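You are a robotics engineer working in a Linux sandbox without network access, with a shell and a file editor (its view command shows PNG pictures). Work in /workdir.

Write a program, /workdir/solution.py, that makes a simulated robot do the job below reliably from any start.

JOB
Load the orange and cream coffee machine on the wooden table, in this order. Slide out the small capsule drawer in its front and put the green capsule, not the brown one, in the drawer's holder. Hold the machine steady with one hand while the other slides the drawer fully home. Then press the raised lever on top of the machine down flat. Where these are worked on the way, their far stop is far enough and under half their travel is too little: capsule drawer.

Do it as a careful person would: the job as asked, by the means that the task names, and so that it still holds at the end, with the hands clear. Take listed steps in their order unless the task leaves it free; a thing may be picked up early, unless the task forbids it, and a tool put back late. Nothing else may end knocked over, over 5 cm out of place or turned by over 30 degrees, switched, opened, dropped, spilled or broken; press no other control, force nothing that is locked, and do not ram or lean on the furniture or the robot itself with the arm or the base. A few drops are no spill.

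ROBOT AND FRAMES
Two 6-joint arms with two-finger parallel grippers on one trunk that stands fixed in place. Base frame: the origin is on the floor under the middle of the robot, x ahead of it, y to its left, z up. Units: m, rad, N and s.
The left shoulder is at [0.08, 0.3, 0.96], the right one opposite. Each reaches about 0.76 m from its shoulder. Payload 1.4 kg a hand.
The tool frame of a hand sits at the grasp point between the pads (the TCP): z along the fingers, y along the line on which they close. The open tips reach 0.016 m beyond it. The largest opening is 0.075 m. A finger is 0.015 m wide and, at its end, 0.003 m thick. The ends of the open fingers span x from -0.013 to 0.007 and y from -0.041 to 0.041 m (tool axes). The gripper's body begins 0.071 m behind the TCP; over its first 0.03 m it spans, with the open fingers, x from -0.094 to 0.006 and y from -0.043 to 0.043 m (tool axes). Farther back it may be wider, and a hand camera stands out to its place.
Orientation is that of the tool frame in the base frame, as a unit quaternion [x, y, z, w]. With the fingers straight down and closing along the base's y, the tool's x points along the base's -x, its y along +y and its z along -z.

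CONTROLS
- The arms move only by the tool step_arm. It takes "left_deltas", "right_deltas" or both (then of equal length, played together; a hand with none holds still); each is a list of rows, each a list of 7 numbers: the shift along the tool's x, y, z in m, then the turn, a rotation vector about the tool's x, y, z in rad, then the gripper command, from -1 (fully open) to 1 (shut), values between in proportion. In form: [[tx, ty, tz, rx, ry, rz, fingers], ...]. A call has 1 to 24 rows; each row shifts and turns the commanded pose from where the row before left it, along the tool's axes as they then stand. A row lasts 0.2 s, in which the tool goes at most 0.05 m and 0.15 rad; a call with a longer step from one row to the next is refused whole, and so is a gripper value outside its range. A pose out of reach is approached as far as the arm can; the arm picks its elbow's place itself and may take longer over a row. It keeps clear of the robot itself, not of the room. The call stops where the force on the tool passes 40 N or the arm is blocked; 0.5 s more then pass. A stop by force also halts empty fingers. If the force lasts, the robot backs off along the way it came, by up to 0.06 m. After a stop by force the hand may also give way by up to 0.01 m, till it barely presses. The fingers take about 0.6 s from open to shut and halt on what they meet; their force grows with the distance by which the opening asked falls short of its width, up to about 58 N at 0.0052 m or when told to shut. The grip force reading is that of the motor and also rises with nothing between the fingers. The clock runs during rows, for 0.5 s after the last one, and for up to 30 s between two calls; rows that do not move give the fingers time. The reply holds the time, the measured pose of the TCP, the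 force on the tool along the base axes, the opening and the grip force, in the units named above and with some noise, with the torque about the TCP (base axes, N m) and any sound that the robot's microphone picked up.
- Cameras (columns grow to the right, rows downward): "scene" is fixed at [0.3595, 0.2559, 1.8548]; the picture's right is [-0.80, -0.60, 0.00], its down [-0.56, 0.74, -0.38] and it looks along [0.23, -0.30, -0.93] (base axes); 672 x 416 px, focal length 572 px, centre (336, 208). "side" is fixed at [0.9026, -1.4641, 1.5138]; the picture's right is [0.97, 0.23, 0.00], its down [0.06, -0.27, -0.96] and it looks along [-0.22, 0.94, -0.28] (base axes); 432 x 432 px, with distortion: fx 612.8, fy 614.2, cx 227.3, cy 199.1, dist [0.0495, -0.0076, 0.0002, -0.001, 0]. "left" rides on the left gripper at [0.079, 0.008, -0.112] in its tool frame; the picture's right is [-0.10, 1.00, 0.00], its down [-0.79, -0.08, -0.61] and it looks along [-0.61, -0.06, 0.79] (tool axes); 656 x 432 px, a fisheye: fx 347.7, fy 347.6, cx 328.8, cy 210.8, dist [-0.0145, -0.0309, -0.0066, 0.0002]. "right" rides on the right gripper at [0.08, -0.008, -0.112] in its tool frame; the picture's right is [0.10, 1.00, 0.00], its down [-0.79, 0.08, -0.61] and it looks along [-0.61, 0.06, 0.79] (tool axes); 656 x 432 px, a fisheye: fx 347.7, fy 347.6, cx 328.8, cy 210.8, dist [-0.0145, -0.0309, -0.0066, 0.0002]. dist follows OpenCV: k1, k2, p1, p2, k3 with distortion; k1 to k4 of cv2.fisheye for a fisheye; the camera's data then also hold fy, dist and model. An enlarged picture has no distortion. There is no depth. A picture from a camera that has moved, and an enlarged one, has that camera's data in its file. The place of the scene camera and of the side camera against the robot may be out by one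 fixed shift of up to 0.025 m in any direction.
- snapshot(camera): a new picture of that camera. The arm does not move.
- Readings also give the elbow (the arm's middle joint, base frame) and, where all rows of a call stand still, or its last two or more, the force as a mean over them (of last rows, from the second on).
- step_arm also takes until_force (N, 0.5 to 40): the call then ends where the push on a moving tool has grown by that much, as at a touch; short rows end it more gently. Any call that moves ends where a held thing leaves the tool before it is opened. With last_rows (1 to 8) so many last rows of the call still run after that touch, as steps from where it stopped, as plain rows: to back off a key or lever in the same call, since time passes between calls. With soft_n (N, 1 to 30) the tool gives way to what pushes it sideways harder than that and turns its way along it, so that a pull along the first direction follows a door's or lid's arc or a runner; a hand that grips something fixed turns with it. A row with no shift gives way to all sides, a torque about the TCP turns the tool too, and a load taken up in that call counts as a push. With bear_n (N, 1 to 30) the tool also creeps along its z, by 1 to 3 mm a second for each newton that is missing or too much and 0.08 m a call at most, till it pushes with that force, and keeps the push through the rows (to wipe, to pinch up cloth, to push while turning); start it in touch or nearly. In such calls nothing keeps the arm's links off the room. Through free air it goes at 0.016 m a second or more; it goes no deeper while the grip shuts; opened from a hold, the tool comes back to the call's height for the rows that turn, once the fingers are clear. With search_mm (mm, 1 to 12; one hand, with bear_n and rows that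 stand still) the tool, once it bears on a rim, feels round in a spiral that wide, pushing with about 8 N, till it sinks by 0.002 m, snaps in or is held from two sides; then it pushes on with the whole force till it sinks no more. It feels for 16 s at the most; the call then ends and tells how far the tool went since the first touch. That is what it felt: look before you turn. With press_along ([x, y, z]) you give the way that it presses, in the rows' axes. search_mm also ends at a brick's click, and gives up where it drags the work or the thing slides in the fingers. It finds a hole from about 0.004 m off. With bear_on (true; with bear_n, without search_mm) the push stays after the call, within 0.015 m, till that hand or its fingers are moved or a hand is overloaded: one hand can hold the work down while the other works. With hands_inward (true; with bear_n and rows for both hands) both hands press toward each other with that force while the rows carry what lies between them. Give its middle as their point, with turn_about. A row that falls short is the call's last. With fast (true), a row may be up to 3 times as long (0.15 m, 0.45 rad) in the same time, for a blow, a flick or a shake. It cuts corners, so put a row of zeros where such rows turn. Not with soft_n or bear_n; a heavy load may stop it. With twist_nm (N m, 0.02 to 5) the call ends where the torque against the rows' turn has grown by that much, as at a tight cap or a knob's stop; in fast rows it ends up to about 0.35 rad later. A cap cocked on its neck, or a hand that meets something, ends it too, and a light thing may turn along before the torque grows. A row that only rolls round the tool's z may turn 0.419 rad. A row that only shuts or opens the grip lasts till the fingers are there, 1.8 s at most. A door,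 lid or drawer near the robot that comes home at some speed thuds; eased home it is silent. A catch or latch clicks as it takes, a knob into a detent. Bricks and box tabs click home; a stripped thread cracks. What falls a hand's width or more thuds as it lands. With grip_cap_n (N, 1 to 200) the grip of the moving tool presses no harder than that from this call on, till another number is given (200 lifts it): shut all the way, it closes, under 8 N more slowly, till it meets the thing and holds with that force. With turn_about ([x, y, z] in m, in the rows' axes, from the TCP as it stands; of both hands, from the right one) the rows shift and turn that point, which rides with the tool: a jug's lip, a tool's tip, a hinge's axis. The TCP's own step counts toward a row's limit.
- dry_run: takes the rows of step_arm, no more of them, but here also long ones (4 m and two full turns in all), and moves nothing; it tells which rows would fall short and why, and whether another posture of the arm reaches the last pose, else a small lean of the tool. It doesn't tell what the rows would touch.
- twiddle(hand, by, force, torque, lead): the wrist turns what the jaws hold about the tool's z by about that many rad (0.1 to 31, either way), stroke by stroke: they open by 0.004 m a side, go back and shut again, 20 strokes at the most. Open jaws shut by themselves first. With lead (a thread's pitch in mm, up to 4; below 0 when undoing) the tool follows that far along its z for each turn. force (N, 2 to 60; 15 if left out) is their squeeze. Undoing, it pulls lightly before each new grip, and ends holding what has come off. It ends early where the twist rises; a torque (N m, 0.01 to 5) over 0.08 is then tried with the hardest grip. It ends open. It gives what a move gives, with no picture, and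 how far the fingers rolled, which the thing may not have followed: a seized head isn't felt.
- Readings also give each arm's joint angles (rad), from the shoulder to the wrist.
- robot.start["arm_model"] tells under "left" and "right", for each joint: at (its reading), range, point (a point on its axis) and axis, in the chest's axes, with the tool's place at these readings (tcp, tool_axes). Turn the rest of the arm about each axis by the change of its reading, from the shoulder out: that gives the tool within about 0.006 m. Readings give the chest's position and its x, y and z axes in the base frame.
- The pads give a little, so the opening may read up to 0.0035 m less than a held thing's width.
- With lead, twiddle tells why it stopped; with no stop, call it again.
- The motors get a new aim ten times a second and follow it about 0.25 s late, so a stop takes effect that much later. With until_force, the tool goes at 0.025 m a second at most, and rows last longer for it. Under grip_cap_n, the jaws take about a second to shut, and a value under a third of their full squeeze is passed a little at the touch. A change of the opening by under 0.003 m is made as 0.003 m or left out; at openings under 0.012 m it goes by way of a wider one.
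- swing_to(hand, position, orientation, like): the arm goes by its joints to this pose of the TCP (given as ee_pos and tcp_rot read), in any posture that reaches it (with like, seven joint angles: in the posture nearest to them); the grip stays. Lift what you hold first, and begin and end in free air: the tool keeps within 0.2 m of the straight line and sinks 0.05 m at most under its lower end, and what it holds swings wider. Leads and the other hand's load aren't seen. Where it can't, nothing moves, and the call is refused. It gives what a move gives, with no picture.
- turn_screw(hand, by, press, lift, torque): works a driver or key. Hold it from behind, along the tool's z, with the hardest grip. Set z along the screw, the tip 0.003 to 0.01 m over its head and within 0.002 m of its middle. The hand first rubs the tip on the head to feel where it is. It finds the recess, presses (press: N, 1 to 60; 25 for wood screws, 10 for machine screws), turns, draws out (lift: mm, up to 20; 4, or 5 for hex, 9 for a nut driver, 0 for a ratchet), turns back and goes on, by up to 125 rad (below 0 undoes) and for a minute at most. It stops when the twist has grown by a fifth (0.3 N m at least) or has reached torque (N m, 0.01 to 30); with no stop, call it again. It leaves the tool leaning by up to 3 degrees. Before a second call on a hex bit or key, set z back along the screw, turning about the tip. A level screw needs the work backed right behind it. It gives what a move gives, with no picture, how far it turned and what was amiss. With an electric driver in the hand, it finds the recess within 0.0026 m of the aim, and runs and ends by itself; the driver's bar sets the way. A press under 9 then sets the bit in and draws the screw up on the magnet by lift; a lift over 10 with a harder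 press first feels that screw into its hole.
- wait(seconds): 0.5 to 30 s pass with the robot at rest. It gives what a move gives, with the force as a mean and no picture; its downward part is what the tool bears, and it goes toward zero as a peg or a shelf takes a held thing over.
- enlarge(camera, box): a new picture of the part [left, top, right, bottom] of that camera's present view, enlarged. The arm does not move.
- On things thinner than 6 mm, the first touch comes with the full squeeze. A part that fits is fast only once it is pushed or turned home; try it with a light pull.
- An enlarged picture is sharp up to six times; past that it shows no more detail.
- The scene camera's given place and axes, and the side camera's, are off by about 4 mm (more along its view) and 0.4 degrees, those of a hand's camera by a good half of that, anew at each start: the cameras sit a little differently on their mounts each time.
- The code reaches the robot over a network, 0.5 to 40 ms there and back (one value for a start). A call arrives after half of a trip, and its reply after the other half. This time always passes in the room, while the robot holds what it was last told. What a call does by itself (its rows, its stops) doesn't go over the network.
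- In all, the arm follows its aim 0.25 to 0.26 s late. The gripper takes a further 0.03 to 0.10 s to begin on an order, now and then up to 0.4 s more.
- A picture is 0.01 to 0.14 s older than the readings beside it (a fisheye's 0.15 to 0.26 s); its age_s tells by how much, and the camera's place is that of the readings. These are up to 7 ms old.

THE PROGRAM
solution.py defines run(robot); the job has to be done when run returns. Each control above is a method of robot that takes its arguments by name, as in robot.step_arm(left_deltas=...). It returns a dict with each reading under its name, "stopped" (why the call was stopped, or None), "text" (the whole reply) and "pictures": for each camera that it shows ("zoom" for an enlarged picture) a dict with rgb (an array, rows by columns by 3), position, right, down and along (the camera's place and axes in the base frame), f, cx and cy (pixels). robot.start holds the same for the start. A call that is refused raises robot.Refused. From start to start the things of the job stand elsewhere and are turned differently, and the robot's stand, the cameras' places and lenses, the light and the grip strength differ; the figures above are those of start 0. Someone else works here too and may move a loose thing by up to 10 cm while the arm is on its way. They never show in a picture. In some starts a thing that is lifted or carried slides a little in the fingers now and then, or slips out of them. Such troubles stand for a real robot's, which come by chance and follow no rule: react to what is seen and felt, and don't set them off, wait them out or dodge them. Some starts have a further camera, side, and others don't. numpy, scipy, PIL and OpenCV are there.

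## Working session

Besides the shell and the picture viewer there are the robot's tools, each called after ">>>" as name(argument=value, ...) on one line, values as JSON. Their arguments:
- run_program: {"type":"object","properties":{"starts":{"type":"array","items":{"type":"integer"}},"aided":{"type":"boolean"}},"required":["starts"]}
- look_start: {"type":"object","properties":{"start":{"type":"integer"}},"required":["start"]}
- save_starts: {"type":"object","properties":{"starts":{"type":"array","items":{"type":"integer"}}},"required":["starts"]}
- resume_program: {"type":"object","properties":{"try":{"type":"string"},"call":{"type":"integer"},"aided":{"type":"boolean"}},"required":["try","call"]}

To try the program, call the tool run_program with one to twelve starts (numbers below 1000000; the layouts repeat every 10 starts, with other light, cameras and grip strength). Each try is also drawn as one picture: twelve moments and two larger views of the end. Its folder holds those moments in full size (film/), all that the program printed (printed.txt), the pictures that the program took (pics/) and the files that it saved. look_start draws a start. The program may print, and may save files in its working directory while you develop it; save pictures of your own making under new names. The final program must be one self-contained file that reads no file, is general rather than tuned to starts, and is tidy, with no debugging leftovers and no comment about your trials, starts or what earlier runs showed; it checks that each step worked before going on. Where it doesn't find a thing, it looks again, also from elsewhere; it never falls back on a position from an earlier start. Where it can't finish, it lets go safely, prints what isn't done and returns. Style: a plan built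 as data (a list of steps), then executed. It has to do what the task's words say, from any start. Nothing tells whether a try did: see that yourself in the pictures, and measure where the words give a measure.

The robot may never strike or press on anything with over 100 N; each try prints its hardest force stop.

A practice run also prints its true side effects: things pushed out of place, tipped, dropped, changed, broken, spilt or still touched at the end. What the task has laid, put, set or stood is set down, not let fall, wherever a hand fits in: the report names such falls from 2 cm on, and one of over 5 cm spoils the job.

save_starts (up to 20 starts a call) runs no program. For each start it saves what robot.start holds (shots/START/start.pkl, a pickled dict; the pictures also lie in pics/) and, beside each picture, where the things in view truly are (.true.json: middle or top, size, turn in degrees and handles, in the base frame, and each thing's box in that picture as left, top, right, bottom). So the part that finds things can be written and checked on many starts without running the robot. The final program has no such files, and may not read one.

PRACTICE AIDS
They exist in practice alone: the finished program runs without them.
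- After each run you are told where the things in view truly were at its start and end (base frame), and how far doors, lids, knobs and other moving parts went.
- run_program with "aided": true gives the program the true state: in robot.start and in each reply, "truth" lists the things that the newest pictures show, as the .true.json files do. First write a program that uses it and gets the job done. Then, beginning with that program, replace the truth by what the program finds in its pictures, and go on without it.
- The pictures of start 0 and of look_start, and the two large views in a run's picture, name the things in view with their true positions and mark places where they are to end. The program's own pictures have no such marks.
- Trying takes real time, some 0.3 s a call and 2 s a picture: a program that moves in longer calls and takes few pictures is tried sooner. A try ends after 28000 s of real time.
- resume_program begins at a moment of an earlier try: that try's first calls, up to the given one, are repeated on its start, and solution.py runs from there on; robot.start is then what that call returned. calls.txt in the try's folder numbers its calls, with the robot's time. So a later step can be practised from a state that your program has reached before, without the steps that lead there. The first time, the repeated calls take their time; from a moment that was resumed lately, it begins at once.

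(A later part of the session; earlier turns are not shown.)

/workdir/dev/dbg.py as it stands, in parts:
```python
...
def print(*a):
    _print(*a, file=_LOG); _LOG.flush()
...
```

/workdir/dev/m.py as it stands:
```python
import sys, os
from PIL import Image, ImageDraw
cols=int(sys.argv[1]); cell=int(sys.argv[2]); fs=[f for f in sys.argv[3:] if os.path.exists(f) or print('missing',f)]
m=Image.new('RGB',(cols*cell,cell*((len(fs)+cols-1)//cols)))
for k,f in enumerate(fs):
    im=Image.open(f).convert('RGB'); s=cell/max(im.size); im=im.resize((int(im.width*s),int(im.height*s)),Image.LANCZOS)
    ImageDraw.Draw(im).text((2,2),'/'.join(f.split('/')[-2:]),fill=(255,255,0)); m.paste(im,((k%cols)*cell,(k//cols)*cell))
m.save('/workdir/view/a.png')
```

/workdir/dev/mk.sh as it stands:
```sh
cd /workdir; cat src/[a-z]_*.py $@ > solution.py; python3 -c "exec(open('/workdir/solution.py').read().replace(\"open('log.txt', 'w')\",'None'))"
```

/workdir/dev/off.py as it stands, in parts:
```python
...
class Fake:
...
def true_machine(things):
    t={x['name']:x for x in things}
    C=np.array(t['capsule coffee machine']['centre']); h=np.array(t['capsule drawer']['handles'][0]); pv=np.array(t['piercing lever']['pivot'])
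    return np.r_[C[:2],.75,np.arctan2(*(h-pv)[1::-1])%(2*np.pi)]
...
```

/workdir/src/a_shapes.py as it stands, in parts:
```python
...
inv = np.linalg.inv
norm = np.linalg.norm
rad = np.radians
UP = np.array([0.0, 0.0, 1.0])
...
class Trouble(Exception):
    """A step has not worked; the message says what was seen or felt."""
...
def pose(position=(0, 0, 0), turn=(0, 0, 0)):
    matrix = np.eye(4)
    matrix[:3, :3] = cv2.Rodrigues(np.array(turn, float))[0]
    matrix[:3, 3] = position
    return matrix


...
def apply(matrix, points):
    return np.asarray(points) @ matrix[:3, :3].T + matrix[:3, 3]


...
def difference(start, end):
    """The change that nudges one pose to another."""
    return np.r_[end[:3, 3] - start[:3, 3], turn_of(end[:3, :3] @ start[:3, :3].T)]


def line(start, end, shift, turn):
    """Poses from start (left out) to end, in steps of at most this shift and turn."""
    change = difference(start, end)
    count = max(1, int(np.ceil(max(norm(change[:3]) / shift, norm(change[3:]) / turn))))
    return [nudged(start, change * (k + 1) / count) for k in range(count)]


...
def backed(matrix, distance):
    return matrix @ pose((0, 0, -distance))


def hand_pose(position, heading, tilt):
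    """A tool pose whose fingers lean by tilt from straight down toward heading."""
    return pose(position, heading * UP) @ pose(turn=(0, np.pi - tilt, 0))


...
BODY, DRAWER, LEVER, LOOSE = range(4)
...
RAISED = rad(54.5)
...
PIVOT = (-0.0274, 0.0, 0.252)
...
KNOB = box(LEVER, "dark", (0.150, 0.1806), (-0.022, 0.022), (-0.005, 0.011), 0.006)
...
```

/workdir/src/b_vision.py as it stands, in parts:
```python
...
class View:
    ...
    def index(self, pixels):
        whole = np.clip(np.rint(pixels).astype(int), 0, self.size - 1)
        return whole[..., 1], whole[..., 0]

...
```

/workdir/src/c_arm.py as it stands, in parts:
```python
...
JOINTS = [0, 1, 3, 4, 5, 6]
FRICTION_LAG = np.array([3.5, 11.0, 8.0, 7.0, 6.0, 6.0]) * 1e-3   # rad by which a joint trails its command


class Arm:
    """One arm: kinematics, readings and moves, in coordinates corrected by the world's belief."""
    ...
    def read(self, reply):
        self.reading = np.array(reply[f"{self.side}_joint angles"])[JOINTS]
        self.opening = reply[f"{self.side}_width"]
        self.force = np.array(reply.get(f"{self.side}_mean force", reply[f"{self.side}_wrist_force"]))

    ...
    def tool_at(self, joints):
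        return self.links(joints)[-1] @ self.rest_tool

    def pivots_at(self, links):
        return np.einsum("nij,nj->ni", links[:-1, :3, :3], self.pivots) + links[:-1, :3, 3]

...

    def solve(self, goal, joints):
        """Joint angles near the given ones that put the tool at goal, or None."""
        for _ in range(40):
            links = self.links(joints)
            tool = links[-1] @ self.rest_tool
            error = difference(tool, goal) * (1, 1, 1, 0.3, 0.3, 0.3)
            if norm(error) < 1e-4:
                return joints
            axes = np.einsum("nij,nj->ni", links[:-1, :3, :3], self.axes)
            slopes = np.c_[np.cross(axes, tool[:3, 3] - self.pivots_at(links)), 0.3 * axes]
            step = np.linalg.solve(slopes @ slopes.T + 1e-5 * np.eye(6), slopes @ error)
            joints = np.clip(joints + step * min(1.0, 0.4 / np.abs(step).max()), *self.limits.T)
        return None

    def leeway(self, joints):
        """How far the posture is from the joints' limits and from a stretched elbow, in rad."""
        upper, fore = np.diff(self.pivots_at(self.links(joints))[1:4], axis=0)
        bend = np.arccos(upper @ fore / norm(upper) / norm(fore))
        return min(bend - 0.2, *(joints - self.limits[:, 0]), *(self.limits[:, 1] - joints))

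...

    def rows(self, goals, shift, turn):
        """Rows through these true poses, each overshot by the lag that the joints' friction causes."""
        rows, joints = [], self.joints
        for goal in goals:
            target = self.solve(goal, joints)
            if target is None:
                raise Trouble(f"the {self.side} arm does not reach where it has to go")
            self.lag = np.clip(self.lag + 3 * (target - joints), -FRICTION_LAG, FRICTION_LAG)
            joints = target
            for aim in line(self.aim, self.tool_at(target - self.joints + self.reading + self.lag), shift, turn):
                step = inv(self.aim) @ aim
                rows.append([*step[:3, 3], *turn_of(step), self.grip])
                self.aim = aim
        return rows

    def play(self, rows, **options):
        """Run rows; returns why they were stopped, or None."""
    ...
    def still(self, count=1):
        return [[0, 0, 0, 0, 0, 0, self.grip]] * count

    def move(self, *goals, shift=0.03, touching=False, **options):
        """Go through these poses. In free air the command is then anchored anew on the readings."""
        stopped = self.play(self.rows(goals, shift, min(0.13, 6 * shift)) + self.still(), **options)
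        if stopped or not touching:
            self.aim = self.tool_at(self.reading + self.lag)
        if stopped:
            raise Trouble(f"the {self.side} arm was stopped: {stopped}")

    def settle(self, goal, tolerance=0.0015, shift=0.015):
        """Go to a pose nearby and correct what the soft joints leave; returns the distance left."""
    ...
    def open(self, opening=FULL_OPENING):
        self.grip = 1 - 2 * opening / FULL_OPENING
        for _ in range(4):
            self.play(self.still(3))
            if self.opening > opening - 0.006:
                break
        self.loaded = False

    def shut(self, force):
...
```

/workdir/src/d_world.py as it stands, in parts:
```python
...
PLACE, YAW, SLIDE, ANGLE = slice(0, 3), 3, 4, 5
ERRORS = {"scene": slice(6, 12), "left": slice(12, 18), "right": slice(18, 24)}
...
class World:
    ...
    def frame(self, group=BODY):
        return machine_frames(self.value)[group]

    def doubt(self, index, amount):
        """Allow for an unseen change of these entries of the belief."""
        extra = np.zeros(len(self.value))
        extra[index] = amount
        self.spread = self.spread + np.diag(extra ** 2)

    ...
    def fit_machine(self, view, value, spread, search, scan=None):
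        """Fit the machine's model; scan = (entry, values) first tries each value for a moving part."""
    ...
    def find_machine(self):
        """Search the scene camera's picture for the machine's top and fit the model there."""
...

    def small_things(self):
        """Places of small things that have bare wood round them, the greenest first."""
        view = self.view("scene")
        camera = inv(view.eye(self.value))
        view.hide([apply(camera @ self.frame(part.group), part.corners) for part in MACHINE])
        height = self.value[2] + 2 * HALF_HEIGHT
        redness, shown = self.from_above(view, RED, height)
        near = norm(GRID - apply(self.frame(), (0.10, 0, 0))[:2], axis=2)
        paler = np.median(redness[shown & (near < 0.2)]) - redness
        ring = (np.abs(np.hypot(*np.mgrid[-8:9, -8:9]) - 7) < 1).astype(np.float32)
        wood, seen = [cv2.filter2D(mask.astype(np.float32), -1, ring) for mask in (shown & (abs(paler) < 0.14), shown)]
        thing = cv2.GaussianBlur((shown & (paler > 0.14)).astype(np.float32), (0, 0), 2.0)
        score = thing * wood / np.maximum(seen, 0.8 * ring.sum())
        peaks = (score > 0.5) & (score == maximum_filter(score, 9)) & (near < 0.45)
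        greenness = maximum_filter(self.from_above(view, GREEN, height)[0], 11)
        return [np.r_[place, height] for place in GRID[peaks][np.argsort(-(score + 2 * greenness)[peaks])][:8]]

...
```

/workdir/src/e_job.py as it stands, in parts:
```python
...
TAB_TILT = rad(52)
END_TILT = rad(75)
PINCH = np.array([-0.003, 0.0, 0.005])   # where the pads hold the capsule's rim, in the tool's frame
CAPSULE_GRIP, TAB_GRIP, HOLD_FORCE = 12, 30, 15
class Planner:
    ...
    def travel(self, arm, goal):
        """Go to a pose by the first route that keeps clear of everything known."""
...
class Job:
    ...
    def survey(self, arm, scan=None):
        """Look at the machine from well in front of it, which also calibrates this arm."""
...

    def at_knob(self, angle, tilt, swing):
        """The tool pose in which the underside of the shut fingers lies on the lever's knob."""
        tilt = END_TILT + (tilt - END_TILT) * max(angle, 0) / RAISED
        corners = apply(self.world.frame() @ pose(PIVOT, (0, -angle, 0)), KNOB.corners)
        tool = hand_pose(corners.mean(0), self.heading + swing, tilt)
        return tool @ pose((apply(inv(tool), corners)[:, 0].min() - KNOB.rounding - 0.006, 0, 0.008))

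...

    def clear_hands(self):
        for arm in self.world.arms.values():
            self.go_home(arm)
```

```bash
cd /workdir && ls runs/009_start8 | head -80; cat runs/009_start8/log.txt | tail -60; cat shots/8/pics/000_scene.true.json
```

```text
calls.txt
film
film.png
fits.pkl
log.txt
p001.jpg
p002.jpg
p004.jpg
p006.jpg
p016.jpg
p019.jpg
p020.jpg
p022.jpg
p024.jpg
p026.jpg
p028.jpg
p033.jpg
p035.jpg
p036.jpg
p041.jpg
p042.jpg
p053.jpg
p054.jpg
p056.jpg
p060.jpg
p068.jpg
p070.jpg
p079.jpg
p081.jpg
p083.jpg
p085.jpg
p090.jpg
p094.jpg
p098.jpg
p101.jpg
p103.jpg
p105.jpg
p107.jpg
p109.jpg
p111.jpg
p113.jpg
p115.jpg
p117.jpg
p121.jpg
pics
printed.txt
solution.py
v002_m.jpg
v004_m.jpg
v006_m.jpg
v016_m.jpg
v020_c.jpg
v022_m.jpg
v024_c.jpg
v026_c.jpg
v028_c.jpg
v033_c.jpg
v035_c.jpg
v036_m.jpg
v041_c.jpg
v042_m.jpg
v053_m.jpg
v054_c.jpg
v056_m.jpg
v060_m.jpg
v068_m.jpg
v070_m.jpg
v090_m.jpg
v094_m.jpg
v121_m.jpg
  #75 t96.8 l n2 {'grip_cap_n': 30} uvz [227.8  -0.8 178.2] F(uvz) [-0.  -0.3  0.8] w 0.0437  
  #76 t97.8 l n2 {'grip_cap_n': 30} uvz [227.8  -0.8 178.2] F(uvz) [ 0.5 -0.5  0.3] w 0.0437  
  #77 t100.1 l n9  uvz [173.5  -1.7 176.6] F(uvz) [ 5.9 -1.7 -0.4] w 0.0437  
  #78 t101.5 l n4  uvz [163.1  -1.8 176.8] F(uvz) [ 4.6 -1.7 -0.7] w 0.0437  
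  #79 pic scene s=0.0039 C=[0.565,-0.036,0.939]/0 lev=54.6
  #80 t102.5 l n2  uvz [159.4  -1.9 176.8] F(uvz) [ 6.5 -1.  -0.1] w 0.0437  ['heard: click']
  #81 pic scene s=-0.0000 C=[0.568,-0.038,0.939]/0
  #82 t103.7 l n3  uvz [159.2  -1.5 176.6] F(uvz) [ 8.1 -1.9  0.4] w 0.0437  
  #83 pic scene
  #84 t104.9 l n3  uvz [159.1  -1.9 176.6] F(uvz) [10.1 -1.6  1.9] w 0.0437  
  #85 pic scene
  #86 t105.9 l n2  uvz [159.8  -1.9 176.9] F(uvz) [-6.8 -0.4  0. ] w 0.0437  
> leave_tab
  #87 t107.2 l n3  uvz [160.2  -0.8 176.7] F(uvz) [-5.6 -0.9  0.2] w 0.0749  
  #88 t108.4 l n3  uvz [198.3  -0.2 208.9] F(uvz) [-4.2 -1.   0. ] w 0.0749  
> survey left
  #89 t109.8 l n4  uvz [244.7   0.6 259.9] F(uvz) [ 3.7 -0.1 -3.5] w 0.0749  
  #90 pic left s=0.0001 lev=54.7
     machine fit n 115 share 0.66 s -0.0000 lev 54.4 corr [ 0.3  2.5 -3.4]
> release_machine
  #91 t111.9 r n5  uvz [  3.5  32.9 257. ] F(uvz) [ 4.4  3.9 -1.3] w 0.0000  
  #92 t114.9 r n12  uvz [130.3 340.5 247.2] F(uvz) [-0.4  0.4  0.2] w 0.0000  
> press_lever
lever 1.0 left [90. -0.]
> survey left
  #93 t116.5 l n2  uvz [243.2  -1.3 258.6] F(uvz) [-3.4  0.1  0.8] w 0.0749  
  #94 pic left s=0.0000
     machine fit n 130 share 0.67 s 0.0005 lev 54.4 corr [-0.6  0.5  1.5]
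  #95 t120.1 l n2 {'grip_cap_n': 30} uvz [244.   -2.6 258.9] F(uvz) [-2.5  0.5  0.2] w 0.0000  
  #96 t121.0 l n2 {'grip_cap_n': 30} uvz [244.   -2.6 258.9] F(uvz) [-1.8  0.3 -0.2] w 0.0000  
  #97 t123.5 l n9  uvz [118.4   2.1 434. ] F(uvz) [ 8. -0. -4.] w 0.0000  
  #98 pic left
  #99 t124.9 l n4  uvz [ 60.   -1.8 436.4] F(uvz) [ 5.2  0.3 -2.8] w 0.0000  
  #100 t126.2 l n4  uvz [ 57.5   0.2 413.3] F(uvz) [-4.   0.2  3. ] w 0.0000  
  #101 pic scene lev=54.5
  #102 t127.8 l n5  uvz [ 75.   -0.4 411.7] F(uvz) [-9.3  0.2  3.1] w 0.0000  
  #103 pic scene lev=54.3
  #104 t129.6 l n6  uvz [ 94.8   2.1 406. ] F(uvz) [-2.8 -0.8  3.5] w 0.0000  
  #105 pic scene lev=53.9
  #106 t131.2 l n5  uvz [112.    0.2 352.3] F(uvz) [-0.1  0.   0.9] w 0.0000  
  #107 pic scene
  #108 t133.1 l n6  uvz [120.4  -0.3 309.9] F(uvz) [0.4 0.5 1.7] w 0.0000  
  #109 pic scene
  #110 t134.7 l n5  uvz [124.9  -0.6 280.9] F(uvz) [0.7 0.4 1.2] w 0.0000  
  #111 pic scene
  #112 t136.2 l n4  uvz [125.2   1.5 257.9] F(uvz) [ 0.9 -0.1  1.4] w 0.0000  
  #113 pic scene
  #114 t137.6 l n4  uvz [120.8  -0.6 252.9] F(uvz) [0.  0.5 2.9] w 0.0000  
  #115 pic scene
  #116 t139.0 l n4  uvz [110.9   0.8 250.6] F(uvz) [2.4 0.2 5.2] w 0.0000  
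  #117 pic scene
  #118 t140.6 l n5  uvz [125.5  -1.6 318.5] F(uvz) [ 1.7  0.2 -2.8] w 0.0000  
  #119 t142.2 l n3  uvz [125.5  -1.8 318.5] F(uvz) [ 0.8  0.1 -2. ] w 0.0745  
> survey left
  #120 t143.9 l n6  uvz [244.3   0.9 255.9] F(uvz) [-3.6  0.9 -0.4] w 0.0745  
  #121 pic left
     machine fit n 121 share 0.62 s 0.0003 lev 51.0 corr [-0.4  0.   0.4]
> clear_hands
  #122 t147.3 l n11  uvz [ 462.4 -158.5  251.9] F(uvz) [-1.8 -0.7  2.1] w 0.0745  
belief [ 0.645 -0.089  0.749  2.549  0.     0.889 -0.006  0.005 -0.013  0.001  0.003  0.002 -0.018  0.025 -0.013  0.053 -0.017 -0.029  0.015  0.007 -0.006  0.035  0.033 -0.052] cpu 16
{"time_s": 0.0, "things": [{"name": "capsule drawer", "centre": [0.552, -0.026, 0.924], "handles": [[0.517, -0.001, 0.929]], "moves": "slides", "axis": [-0.83, 0.57, 0.0], "now": 0.0001, "shut_open": [0.0, 0.072], "box": [304, 213, 351, 248]}, {"name": "coffee capsule", "centre": [0.404, -0.208, 0.764], "size": [0.039, 0.039, 0.029], "yaw": 95.0, "tilt": 0, "foot_top_z": [0.75, 0.779], "box": [423, 214, 440, 232]}, {"name": "capsule holder", "top": [0.572, -0.039, 0.924], "size": [0.043, 0.043], "yaw": -124.0}, {"name": "capsule coffee machine", "centre": [0.647, -0.09, 0.871], "size": [0.13, 0.305, 0.243], "yaw": -124.0, "tilt": 0, "foot_top_z": [0.75, 0.993], "box": [274, 120, 359, 264]}, {"name": "piercing lever", "centre": [0.624, -0.075, 1.079], "handles": [[0.6, -0.058, 1.12]], "moves": "turns", "axis": [0.57, 0.83, 0.0], "pivot": [0.669, -0.106, 1.002], "now": 54.3, "shut_open": [0.0, 55.0], "box": [295, 129, 330, 157]}, {"name": "coffee capsule", "centre": [0.4, -0.29, 0.764], "size": [0.039, 0.039, 0.029], "yaw": -180.0, "tilt": 0, "foot_top_z": [0.75, 0.779], "box": [447, 190, 464, 208]}, {"name": "napkin", "centre": [0.377, 0.337, 0.751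], "corners": [[0.505, 0.209, 0.752], [0.52, 0.475, 0.751], [0.26, 0.482, 0.753], [0.245, 0.216, 0.751]], "top_z": 0.754, "own_corners": [[0.52, 0.475, 0.751], [0.26, 0.482, 0.753], [0.245, 0.216, 0.751], [0.505, 0.209, 0.752]], "lies_open": 1.0, "box": [258, 336, 347, 416]}, {"name": "crumb of crust", "centre": [0.375, 0.19, 0.752], "size": [0.011, 0.008, 0.004], "yaw": 180.0, "tilt": 9, "foot_top_z": [0.749, 0.755]}, {"name": "crumb of crust", "centre": [0.328, 0.194, 0.753], "size": [0.015, 0.01, 0.006], "yaw": -46.0, "tilt": 9, "foot_top_z": [0.748, 0.757]}, {"name": "crumb of crust", "centre": [0.35, 0.174, 0.752], "size": [0.013, 0.009, 0.005], "yaw": -113.0, "tilt": 14, "foot_top_z": [0.748, 0.756]}, {"name": "crumb of crust", "centre": [0.305, 0.178, 0.751], "size": [0.011, 0.008, 0.004], "yaw": 22.0, "tilt": 14, "foot_top_z": [0.748, 0.755]}, {"name": "mandarin", "centre": [0.608, 0.22, 0.779], "size": [0.058, 0.058, 0.048], "yaw": 180.0, "tilt": 15, "foot_top_z": [0.748, 0.81], "box": [215, 292, 242, 320]}, {"name": "fruit bowl", "centre": [0.65, 0.22, 0.779], "size": [0.23, 0.23, 0.057], "yaw": -180.0, "tilt": 0, "foot_top_z": [0.75, 0.807], "box": [157, 237, 268, 347]}, {"name": "mandarin", "centre": [0.672, 0.249, 0.779], "size": [0.058, 0.058, 0.048], "yaw": -179.0, "tilt": 11, "foot_top_z": [0.748, 0.811], "box": [185, 282, 211, 309]}, {"name": "long coffee button", "centre": [0.548, -0.07, 0.995], "handles": [[0.548, -0.07, 0.997]], "moves": "slides", "axis": [0.0, 0.0, -1.0], "now": -0.0, "shut_open": [0.0, 0.002], "box": [337, 185, 349, 196]}, {"name": "baguette", "centre": [0.65, 0.43, 0.776], "size": [0.34, 0.062, 0.051], "yaw": 180.0, "tilt": 0, "foot_top_z": [0.75, 0.801], "box": [86, 311, 201, 416]}]}
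```

View /workdir/start0/pics/000_side.png

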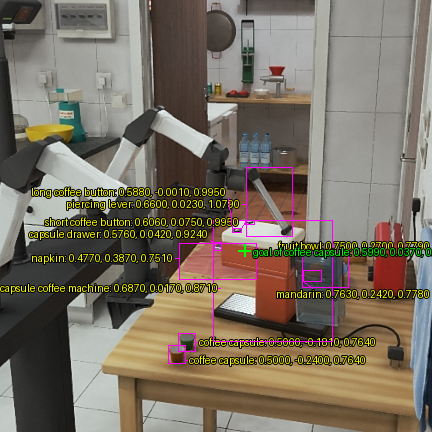

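```bash
cd /workdir && python3 dev/m.py 3 440 runs/009_start8/p098.jpg runs/009_start8/p101.jpg runs/009_start8/p105.jpg runs/009_start8/p107.jpg runs/009_start8/v121_m.jpg runs/009_start8/v002_m.jpg
```

```text
(no output)
```

View /workdir/view/a.png

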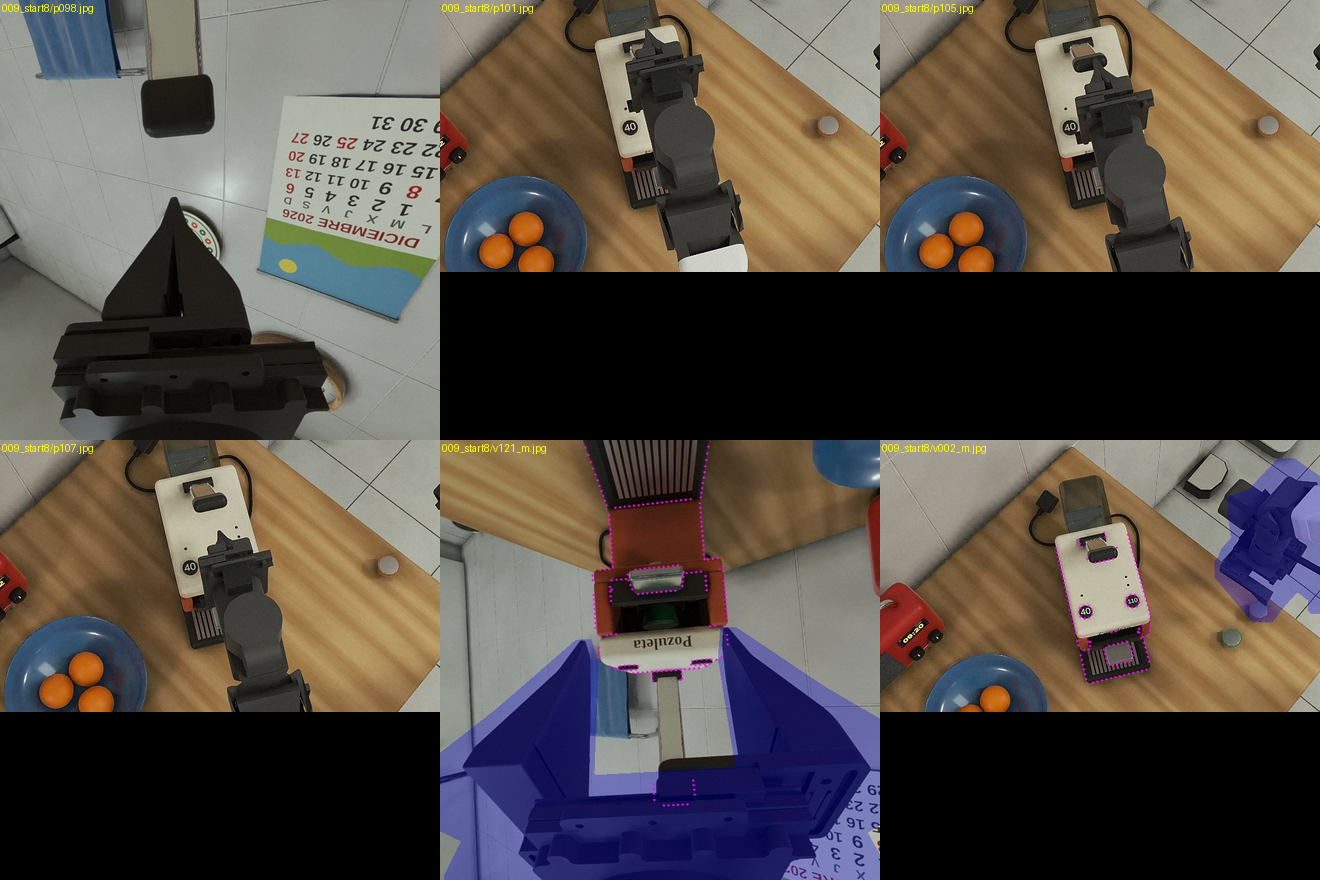

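```bash
cd /workdir && cat > dev/t4.py <<'E'
exec(open('/workdir/dev/off.py').read())
R=Fake(0); j=Job(R); a=j.world.arms['left']; print(a.pivots, a.limits.T, a.rest_tool[:3,3], a.rest)
for st in range(10):
    R=Fake(st); j=Job(R); w=j.world; w.value[:4]=true_machine(R.things)
    for side,arm in w.arms.items():
        out=''
        for ang,tilts in ((RAISED,(50,60,70,80,90,100,110,120)),(RAISED/2,(40,50,60,70,80,90)),(0,(10,20,30,40,50,60,70))):
            for tilt in tilts:
                lever=w.frame()@pose(PIVOT,(0,-ang,0))
                g=hand_pose(apply(lever,(0.166,0,0.003)),j.heading,rad(tilt))@pose(-PINCH)
                q=arm.solve(g,arm.rest)
                out+='  --' if q is None else '%4.0f'%(100*arm.leeway(q))
            out+=' |'
        print(st,side[0],'%4.0f'%np.degrees(j.heading),w.value[:2],out)
E
python3 dev/t4.py
```

```text
[[0.06  0.3   0.919]
 [0.08  0.3   0.96 ]
 [0.198 0.301 1.196]
 [0.44  0.303 1.125]
 [0.48  0.304 1.051]
 [0.441 0.303 1.016]] [[-2.583 -1.536  0.035 -1.536  0.035 -2.059]
 [ 3.019  2.059  3.054  1.536  3.107  2.059]] [0.398 0.302 0.885] [-0.008  0.465  1.63   1.042  1.563 -0.005]
0 l  -13 [0.687 0.017]   --  --  38  77 101  87  54  24 |  --  25  74 104 121  93 |  --  --  --  49  87 115 122 |
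0 r  -13 [0.687 0.017]   --  --  --  --  33  57  54  26 |  --  --  --  -8  52  48 |  --  --  --  --  --  19  58 |
1 l   20 [0.667 0.023]   --  --  --  --  42  45  37   9 |  --  --  --  -6  39  33 |  --  --  --  --  --  19  47 |
1 r   20 [0.667 0.023]   --  --  43  80 104  87  54  25 |  --  32  78 107 127  92 |  --  --  --  53  91 119 121 |
2 l    0 [0.602 0.03 ]   --  33  77  84  81  73  35   1 |  16  64  91  82  75  72 |  --  --  38  68  96  88  79 |
2 r    0 [0.602 0.03 ]   --  --  44  74  71  72  37   5 |  --  22  67  73  65  62 |  --  --  --  50  82  81  70 |
3 l   -5 [ 0.704 -0.021]   --  --  --  35  69  87  61  32 |  --  --  24  70  96  94 |  --  --  --  --  45  82  98 |
3 r   -5 [ 0.704 -0.021]   --  --  --  33  68  81  55  26 |  --  --  11  63  76  73 |  --  --  --  --  36  75  80 |
4 l   38 [ 0.611 -0.041]   --  --  --  --  --  --  --  -- |  --  --  --  --  --  -- |  --  --  --  --  --  --  -- |
4 r   38 [ 0.611 -0.041]   --  57  93 118 113  77  41   8 |  46  81 114 117 102  86 |  --  16  53  83 114 111  91 |
5 l    7 [0.65  0.116]   --  25  72  89  86  75  38   5 |   2  61  93  87  80  77 |  --  --  36  68  98  93  84 |
5 r    7 [0.65  0.116]   --  --  --   5  53  73  62  33 |  --  --  --  50  80  77 |  --  --  --  --  12  63  83 |
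6 l   18 [0.637 0.025]   --  --  --  40  44  46  28  -- |  --  --  --  49  40  34 |  --  --  --  --  24  60  48 |
6 r   18 [0.637 0.025]   -- -14  61  93 115  83  49  19 |  --  52  90 117 120  90 |  --  --  19  70 102 125 112 |
7 l  -19 [0.614 0.003]   --  44  84 112 114  79  44  13 |  33  77 109 127 107  88 |  --  --  49  83 114 117  96 |
7 r  -19 [0.614 0.003]   --  --  --  26  35  38  21  -- |  --  --  --  27  32  25 |  --  --  --  --  --  41  42 |
8 l  -35 [ 0.647 -0.09 ]   --  --  27  70  95  90  58  29 |  --  12  68 100 123  94 |  --  --  --  39  82 112 127 |
8 r  -35 [ 0.647 -0.09 ]   --  --  --  --  21  26   7  -- |  --  --  --  --  19  11 |  --  --  --  --  --  --  13 |
9 l  -15 [ 0.627 -0.018]   --  13  67  98 116  81  47  16 |  --  59  94 116 112  90 |  --  --  32  76 107 119 109 |
9 r  -15 [ 0.627 -0.018]   --  --  --  52  47  49  28  -- |  --  --  15  53  42  37 |  --  --  --  --  42  64  50 |
```

```bash
cd /workdir && python3 - <<'E'
import re
p='src/c_arm.py'; s=open(p).read()
s=s.replace('''FRICTION_LAG = np.array([3.5, 11.0, 8.0, 7.0, 6.0, 6.0]) * 1e-3   # rad by which a joint trails its command
''','''FRICTION_LAG = np.array([3.5, 11.0, 8.0, 7.0, 6.0, 6.0]) * 1e-3   # rad by which a joint trails its command
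STIFFNESS = np.array([80.0, 80.0, 80.0, 10.0, 10.0, 10.0])        # N m per rad of a joint's command
NO_PUSH = np.zeros(3)
''')
s=s.replace('''    def solve(self, goal, joints):''','''    def slopes(self, links):
        """The tool's shift and turn per rad of each joint."""
        axes = np.einsum("nij,nj->ni", links[:-1, :3, :3], self.axes)
        return np.c_[np.cross(axes, (links[-1] @ self.rest_tool)[:3, 3] - self.pivots_at(links)), axes]

    def solve(self, goal, joints):''')
s=s.replace('''        for _ in range(40):
            links = self.links(joints)
            tool = links[-1] @ self.rest_tool
            error = difference(tool, goal) * (1, 1, 1, 0.3, 0.3, 0.3)
            if norm(error) < 1e-4:
                return joints
            axes = np.einsum("nij,nj->ni", links[:-1, :3, :3], self.axes)
            slopes = np.c_[np.cross(axes, tool[:3, 3] - self.pivots_at(links)), 0.3 * axes]
''','''        weights = (1, 1, 1, 0.3, 0.3, 0.3)
        for _ in range(40):
            links = self.links(joints)
            error = difference(links[-1] @ self.rest_tool, goal) * weights
            if norm(error) < 1e-4:
                return joints
            slopes = self.slopes(links) * weights
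''')
s=s.replace('''    def rows(self, goals, shift, turn):
        """Rows through these true poses, each overshot by the lag that the joints' friction causes."""''','''    def rows(self, goals, shift, turn, push):
        """Rows through these true poses, overshot by the joints' lag and by what gives the push (N)."""''')
s=s.replace('''            for aim in line(self.aim, self.tool_at(target - self.joints + self.reading + self.lag), shift, turn):''','''            strain = self.slopes(self.links(target))[:, :3] @ push / STIFFNESS
            for aim in line(self.aim, self.tool_at(target - self.joints + self.reading + self.lag + strain), shift, turn):''')
s=s.replace('''    def move(self, *goals, shift=0.03, touching=False, **options):''','''    def move(self, *goals, shift=0.03, touching=False, push=NO_PUSH):''')
s=s.replace('''        stopped = self.play(self.rows(goals, shift, min(0.13, 6 * shift)) + self.still(), **options)
        if stopped or not touching:''','''        stopped = self.play(self.rows(goals, shift, min(0.13, 6 * shift), push) + self.still())
        if stopped:
            self.lag = np.zeros(6)
        if stopped or not touching:''')
open(p,'w').write(s)

p='src/e_job.py'; s=open(p).read()
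a=s.index('    def at_knob(self'); b=s.index('    def clear_hands')
s=s[:a]+'''    def at_knob(self, angle):
        """The tool pose that pinches the ends of the lever's knob when the lever stands at this angle."""
        knob = apply(self.world.frame() @ pose(PIVOT, (0, -angle, 0)), KNOB_GRIP)
        return hand_pose(knob, self.heading, np.interp(angle, (0, RAISED), KNOB_TILTS)) @ pose(-PINCH)

    def held_angle(self, arm):
        x, _, z = apply(inv(self.world.frame()) @ arm.tool, PINCH) - PIVOT
        return np.arctan2(z, x) - np.arctan2(KNOB_GRIP[2], KNOB_GRIP[0])

    def press_lever(self):
        world, arm = self.world, self.worker
        self.survey(arm)
        self.planner.travel(arm, backed(self.at_knob(world.value[ANGLE]), 0.07))
        for distance in (0.07, 0.035):
            arm.move(backed(self.at_knob(world.value[ANGLE]), distance))
            world.look_at_knob(arm.side)
        arm.settle(self.at_knob(world.value[ANGLE]), tolerance=0.002)
        arm.shut(60)
        world.view(arm.side, apply(world.frame(LEVER), KNOB_GRIP), 0.1)
        force, angle = 2.0, self.held_angle(arm)
        for _ in range(30):
            target = max(angle - rad(5), 0.0)
            arm.move(self.at_knob(target), shift=0.008, touching=True, push=force * apply(pose(turn=world.value[YAW] * UP), (np.sin(angle / 2), 0, -np.cos(angle / 2))))
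            before, angle = angle, self.held_angle(arm)
            print("force", force, "angle", np.degrees(angle))
            world.view("scene", apply(world.frame(), (0.1, 0, 0.2)), 0.2)
            if before - angle < rad(3):
                force += 2
            if force > 17:
                break
        arm.move(self.at_knob(0), shift=0.008, touching=True)
        arm.open()
        arm.move(backed(arm.tool, 0.05))
        self.survey(arm, scan=(ANGLE, np.linspace(0, RAISED, 19)))

'''+s[b:]
s=s.replace('END_TILT = rad(75)\n','KNOB_TILTS = rad([50, 90])\nKNOB_GRIP = np.array([0.166, 0.0, 0.003])\n')
open(p,'w').write(s)

p='src/d_world.py'; s=open(p).read()
s=s.replace('''    def small_things(self):''','''    def look_at_knob(self, camera):
        """Refine the belief from a hand camera's picture of the lever's knob."""
        self.doubt(ERRORS[camera], 0.01)
        self.doubt(ANGLE, 0.01)
        view = self.view(camera, apply(self.frame(LEVER), KNOB.corners.mean(0)), 0.08)
        result = self.fit_machine(view, self.value, self.spread, 60)
        if result.share < 0.5 or result.matches < 15:
            raise Trouble(f"the {camera} camera does not show the lever's knob")
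        self.value, self.spread = result.value, result.spread

    def small_things(self):''')
open(p,'w').write(s)
E
cat > dev/exp2.py <<'E'
def _run(robot):
    job = Job(robot)
    job.find_machine(); job.press_lever()
E
sh dev/mk.sh dev/dbg.py dev/exp2.py
```

```text
(no output)
```

>>> run_program(starts=[8], aided=true)

```text
start 8: the program ran to its end; ended at 33 s after 42 calls; force stops 0; side effects: brewer lever is still touched; picture: runs/012_start8/film.png
truly, at the start (base frame, m): capsule drawer middle [0.552, -0.026, 0.924], slid to 0.0001 (shut 0.0, open 0.072); coffee capsule middle [0.404, -0.208, 0.764], turned 95.0 degrees; capsule holder top [0.572, -0.039, 0.924], turned -124.0 degrees; capsule coffee machine middle [0.647, -0.09, 0.871], turned -124.0 degrees; piercing lever middle [0.624, -0.075, 1.079], turned to 54.3 degrees (shut 0.0, open 55.0); coffee capsule middle [0.4, -0.29, 0.764], turned -180.0 degrees; napkin middle [0.377, 0.337, 0.751], its own corners [[0.52, 0.475, 0.751], [0.26, 0.482, 0.753], [0.245, 0.216, 0.751], [0.505, 0.209, 0.752]], 100% lying open; crumb of crust middle [0.375, 0.19, 0.752], turned 180.0 degrees; crumb of crust middle [0.328, 0.194, 0.753], turned -46.0 degrees; crumb of crust middle [0.35, 0.174, 0.752], turned -113.0 degrees; crumb of crust middle [0.305, 0.178, 0.751], turned 22.0 degrees; mandarin middle [0.608, 0.22, 0.779], turned 180.0 degrees; fruit bowl middle [0.65, 0.22, 0.779], turned -180.0 degrees; mandarin middle [0.672, 0.249, 0.779], turned -179.0 degrees; long coffee button middle [0.548, -0.07, 0.995], slid to -0.0 (shut 0.0, open 0.002); baguette middle [0.65, 0.43, 0.776], turned 180.0 degrees
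truly, at the end (base frame, m): capsule drawer middle [0.553, -0.026, 0.924], slid to 0.0 (shut 0.0, open 0.072); coffee capsule middle [0.404, -0.208, 0.764], turned 95.0 degrees; capsule holder top [0.572, -0.039, 0.924], turned -124.0 degrees; capsule coffee machine middle [0.647, -0.09, 0.871], turned -124.0 degrees; piercing lever middle [0.591, -0.052, 1.002], turned to -0.0 degrees (shut 0.0, open 55.0); long coffee button middle [0.548, -0.07, 0.995], slid to -0.0 (shut 0.0, open 0.002); short coffee button middle [0.592, -0.006, 0.995], slid to -0.0 (shut 0.0, open 0.002); coffee capsule middle [0.4, -0.29, 0.764], turned -180.0 degrees; coffee machine tank middle [0.744, -0.162, 0.877], turned 144.0 degrees; mandarin middle [0.663, 0.192, 0.778], turned 180.0 degrees; mandarin middle [0.608, 0.22, 0.779], turned 180.0 degrees; fruit bowl middle [0.65, 0.22, 0.779], turned -180.0 degrees; crumb of crust middle [0.375, 0.19, 0.752], turned 180.0 degrees; crumb of crust middle [0.35, 0.174, 0.752], turned -113.0 degrees; mandarin middle [0.672, 0.249, 0.779], turned -179.0 degrees; capsule coffee machine cord middle [0.77, -0.197, 0.755]
truly, parts that move: capsule drawer slides from 0 (shut) to 72 (open) mm: 0.1 at the start, 0 to 0.1 on the way, 0 at the end; piercing lever turns from 0 (shut) to 55 (open) degrees: 54.3 at the start, -0 to 54.4 on the way, -0 at the end; long coffee button slides from 0 (shut) to 2 (open) mm: -0 at the start, -0 to -0 on the way, -0 at the end; short coffee button slides from 0 (shut) to 2 (open) mm: -0 at the start, -0 to -0 on the way, -0 at the end
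EXC Trouble('the left arm was stopped: stopped in row 4 (left hand): the arm was blocked; the commanded pose is now the measured one')
```

```bash
cd /workdir && cut -c1-170 runs/012_start8/log.txt | head -80; ls runs/012_start8/*.jpg | tr '\n' ' '
```

```text
> find_machine
  #1 pic scene s=0.0001 C=[0.404,-0.208,0.764]/0 M=[0.647,-0.09]/-124.0/0 lev=54.3 C=[0.4,-0.29,0.764]/0
  #2 pic scene
     machine fit n 118 share 0.91 s 0.0001 lev 54.4 corr [34.6 -7.2 84.9]
     machine fit n 117 share 0.90 s 0.0001 lev 54.4 corr [14.7  6.1 35.5]
     machine fit n 118 share 0.91 s 0.0001 lev 54.4 corr [12.7 -3.  35.6]
> press_lever
> survey left
  #3 t3.8 l n11  uvz [246.4   1.7 254.4] F(uvz) [ 1.8 -0.3 -3.2] w 0.0749  
  #4 pic left
     machine fit n 137 share 0.72 s 0.0011 lev 54.4 corr [ 7.7 -8.4 -0.7]
  #5 t6.0 l n7  uvz [142.   -1.1 380.7] F(uvz) [ 4.3 -0.1 -1. ] w 0.0749  
  #6 t7.0 l n2  uvz [140.6  -0.4 389.2] F(uvz) [ 1.9  0.4 -1.4] w 0.0749  
  #7 pic left
     machine fit n 24 share 0.69 s 0.0011 lev 54.4 corr [-0.8  2.7  2.2]
  #8 t8.3 l n3  uvz [107.5  -1.1 394.2] F(uvz) [ 4.8  0.  -0.9] w 0.0749  
  #9 pic left
     machine fit n 32 share 1.00 s 0.0018 lev 55.4 corr [ 4.5  0.8 -1.7]
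  #10 t9.9 l n4  uvz [ 69.2  -1.  387.2] F(uvz) [ 6.  -0.5 -1.6] w 0.0749  
     settled [0.2 1.  0.2]
  #11 t11.1 l n2 {'grip_cap_n': 60} uvz [ 68.4  -0.6 385.7] F(uvz) [ 6.1 -0.1 -0.3] w 0.0414  
  #12 t12.0 l n2 {'grip_cap_n': 60} uvz [ 68.4  -0.6 385.7] F(uvz) [6.  0.1 0.2] w 0.0414  
  #13 pic left lev=54.4
  #14 t13.7 l n5  uvz [ 74.3   0.1 381.9] F(uvz) [-12.8   1.    1.2] w 0.0414  
force 2.0 angle 52.93562016323729
  #15 pic scene s=0.0000 lev=52.0
  #16 t15.3 l n5  uvz [ 79.3   1.3 377.5] F(uvz) [-11.8  -0.5   4.1] w 0.0414  
force 4.0 angle 50.581125953378404
  #17 pic scene lev=49.9
  #18 t16.9 l n5  uvz [ 87.3   1.4 369. ] F(uvz) [-9.5 -0.2  4.9] w 0.0414  
force 6.0 angle 46.48927577829141
  #19 pic scene lev=46.0
  #20 t18.1 l n3  uvz [ 97.2   1.5 358.4] F(uvz) [-6.9 -0.5  4.5] w 0.0414  
force 6.0 angle 41.2965128299369
  #21 pic scene lev=40.7
  #22 t19.3 l n3  uvz [107.5   0.2 346.7] F(uvz) [-6.1  0.9  4.5] w 0.0414  
force 6.0 angle 35.692444489241424
  #23 pic scene lev=34.9
  #24 t20.5 l n3  uvz [114.8   0.5 336.4] F(uvz) [-5.5  1.3  3.1] w 0.0414  
force 6.0 angle 31.113770548200087
  #25 pic scene lev=30.2
  #26 t21.7 l n3  uvz [121.7   0.3 325.3] F(uvz) [-4.6  0.   2.4] w 0.0414  
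force 6.0 angle 26.385869209817532
  #27 pic scene lev=25.4
  #28 t22.9 l n3  uvz [125.2   1.4 318.9] F(uvz) [-5.2  0.6  1.7] w 0.0414  
force 6.0 angle 23.73120625796419
  #29 pic scene lev=22.8
  #30 t24.5 l n5  uvz [131.3   0.6 304.1] F(uvz) [-5.7  0.6  3.7] w 0.0414  
force 8.0 angle 17.952532987979186
  #31 pic scene lev=17.5
  #32 t25.9 l n4  uvz [135.9   1.7 286.5] F(uvz) [-1.7  0.   6.3] w 0.0414  
force 8.0 angle 11.34775842606834
  #33 pic scene lev=10.8
  #34 t27.1 l n3  uvz [140.1   0.9 258.5] F(uvz) [0.  0.1 2.4] w 0.0418  ['heard: click']
force 8.0 angle 1.0719845354684676
  #35 pic scene lev=-0.0
  #36 t28.3 l n3  uvz [139.3   1.3 258.1] F(uvz) [ 6.8 -0.4  4.9] w 0.0418  
force 8.0 angle 0.8550033178079782
  #37 pic scene
  #38 t29.5 l n3  uvz [140.1   2.4 257.2] F(uvz) [-4.5 -0.3 11.3] w 0.0418  
force 10.0 angle 0.5216690895146963
  #39 pic scene
  #40 t30.9 l n4  uvz [140.2   2.4 256.6] F(uvz) [-4.  -0.5 10.6] w 0.0418  
force 12.0 angle 0.2846175566306473
  #41 pic scene
  #42 t32.9 l n4  uvz [137.8   2.  261.8] F(uvz) [1.8 0.5 1.6] w 0.0418 stopped in row 4 (left hand): the arm was blocked; the commanded pose is now the measured one 
!! press_lever the left arm was stopped: stopped in row 4 (left hand): the arm was blocked; the commanded pose is now the measured one
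Traceback (most recent call last):
  File "solution.py", line 1133, in run
    try: _run(robot)
         ~~~~^^^^^^^
  File "solution.py", line 1140, in _run
    job.find_machine(); job.press_lever()
                        ~~~~~~~~~~~~~~~^^
  File "solution.py", line 1111, in g
    try: r = f(self, *a, **k)
             ~^^^^^^^^^^^^^^^
  File "solution.py", line 1016, in press_lever
    arm.move(self.at_knob(target), shift=0.008, touching=True, push=force * apply(pose(turn=world.value[YAW] * UP), (np.sin(angle / 2), 0, -np.cos(angle / 2))))
    ~~~~~~~~^^^^^^^^^^^^^^^^^^^^^^^^^^^^^^^^^^^^^^^^^^^^^^^^^^^^^^^^^^^^^^^^^^^^^^^^^^^^^^^^^^^^^^^^^^^^^^^^^^^^^^^^^^^^^^^^^^^^^^^^^^^^^^^^^^^^^^^^^^^^^^^^^^^^
runs/012_start8/p001.jpg runs/012_start8/p002.jpg runs/012_start8/p004.jpg runs/012_start8/p007.jpg runs/012_start8/p009.jpg runs/012_start8/p013.jpg runs/012_start8/p015.jpg runs/012_start8/p017.jpg runs/012_start8/p019.jpg runs/012_start8/p021.jpg runs/012_start8/p023.jpg runs/012_start8/p025.jpg runs/012_start8/p027.jpg runs/012_start8/p029.jpg runs/012_start8/p031.jpg runs/012_start8/p033.jpg runs/012_start8/p035.jpg runs/012_start8/p037.jpg runs/012_start8/p039.jpg runs/012_start8/p041.jpg runs/012_start8/v002_m.jpg runs/012_start8/v004_m.jpg runs/012_start8/v007_m.jpg runs/012_start8/v009_m.jpg 
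```

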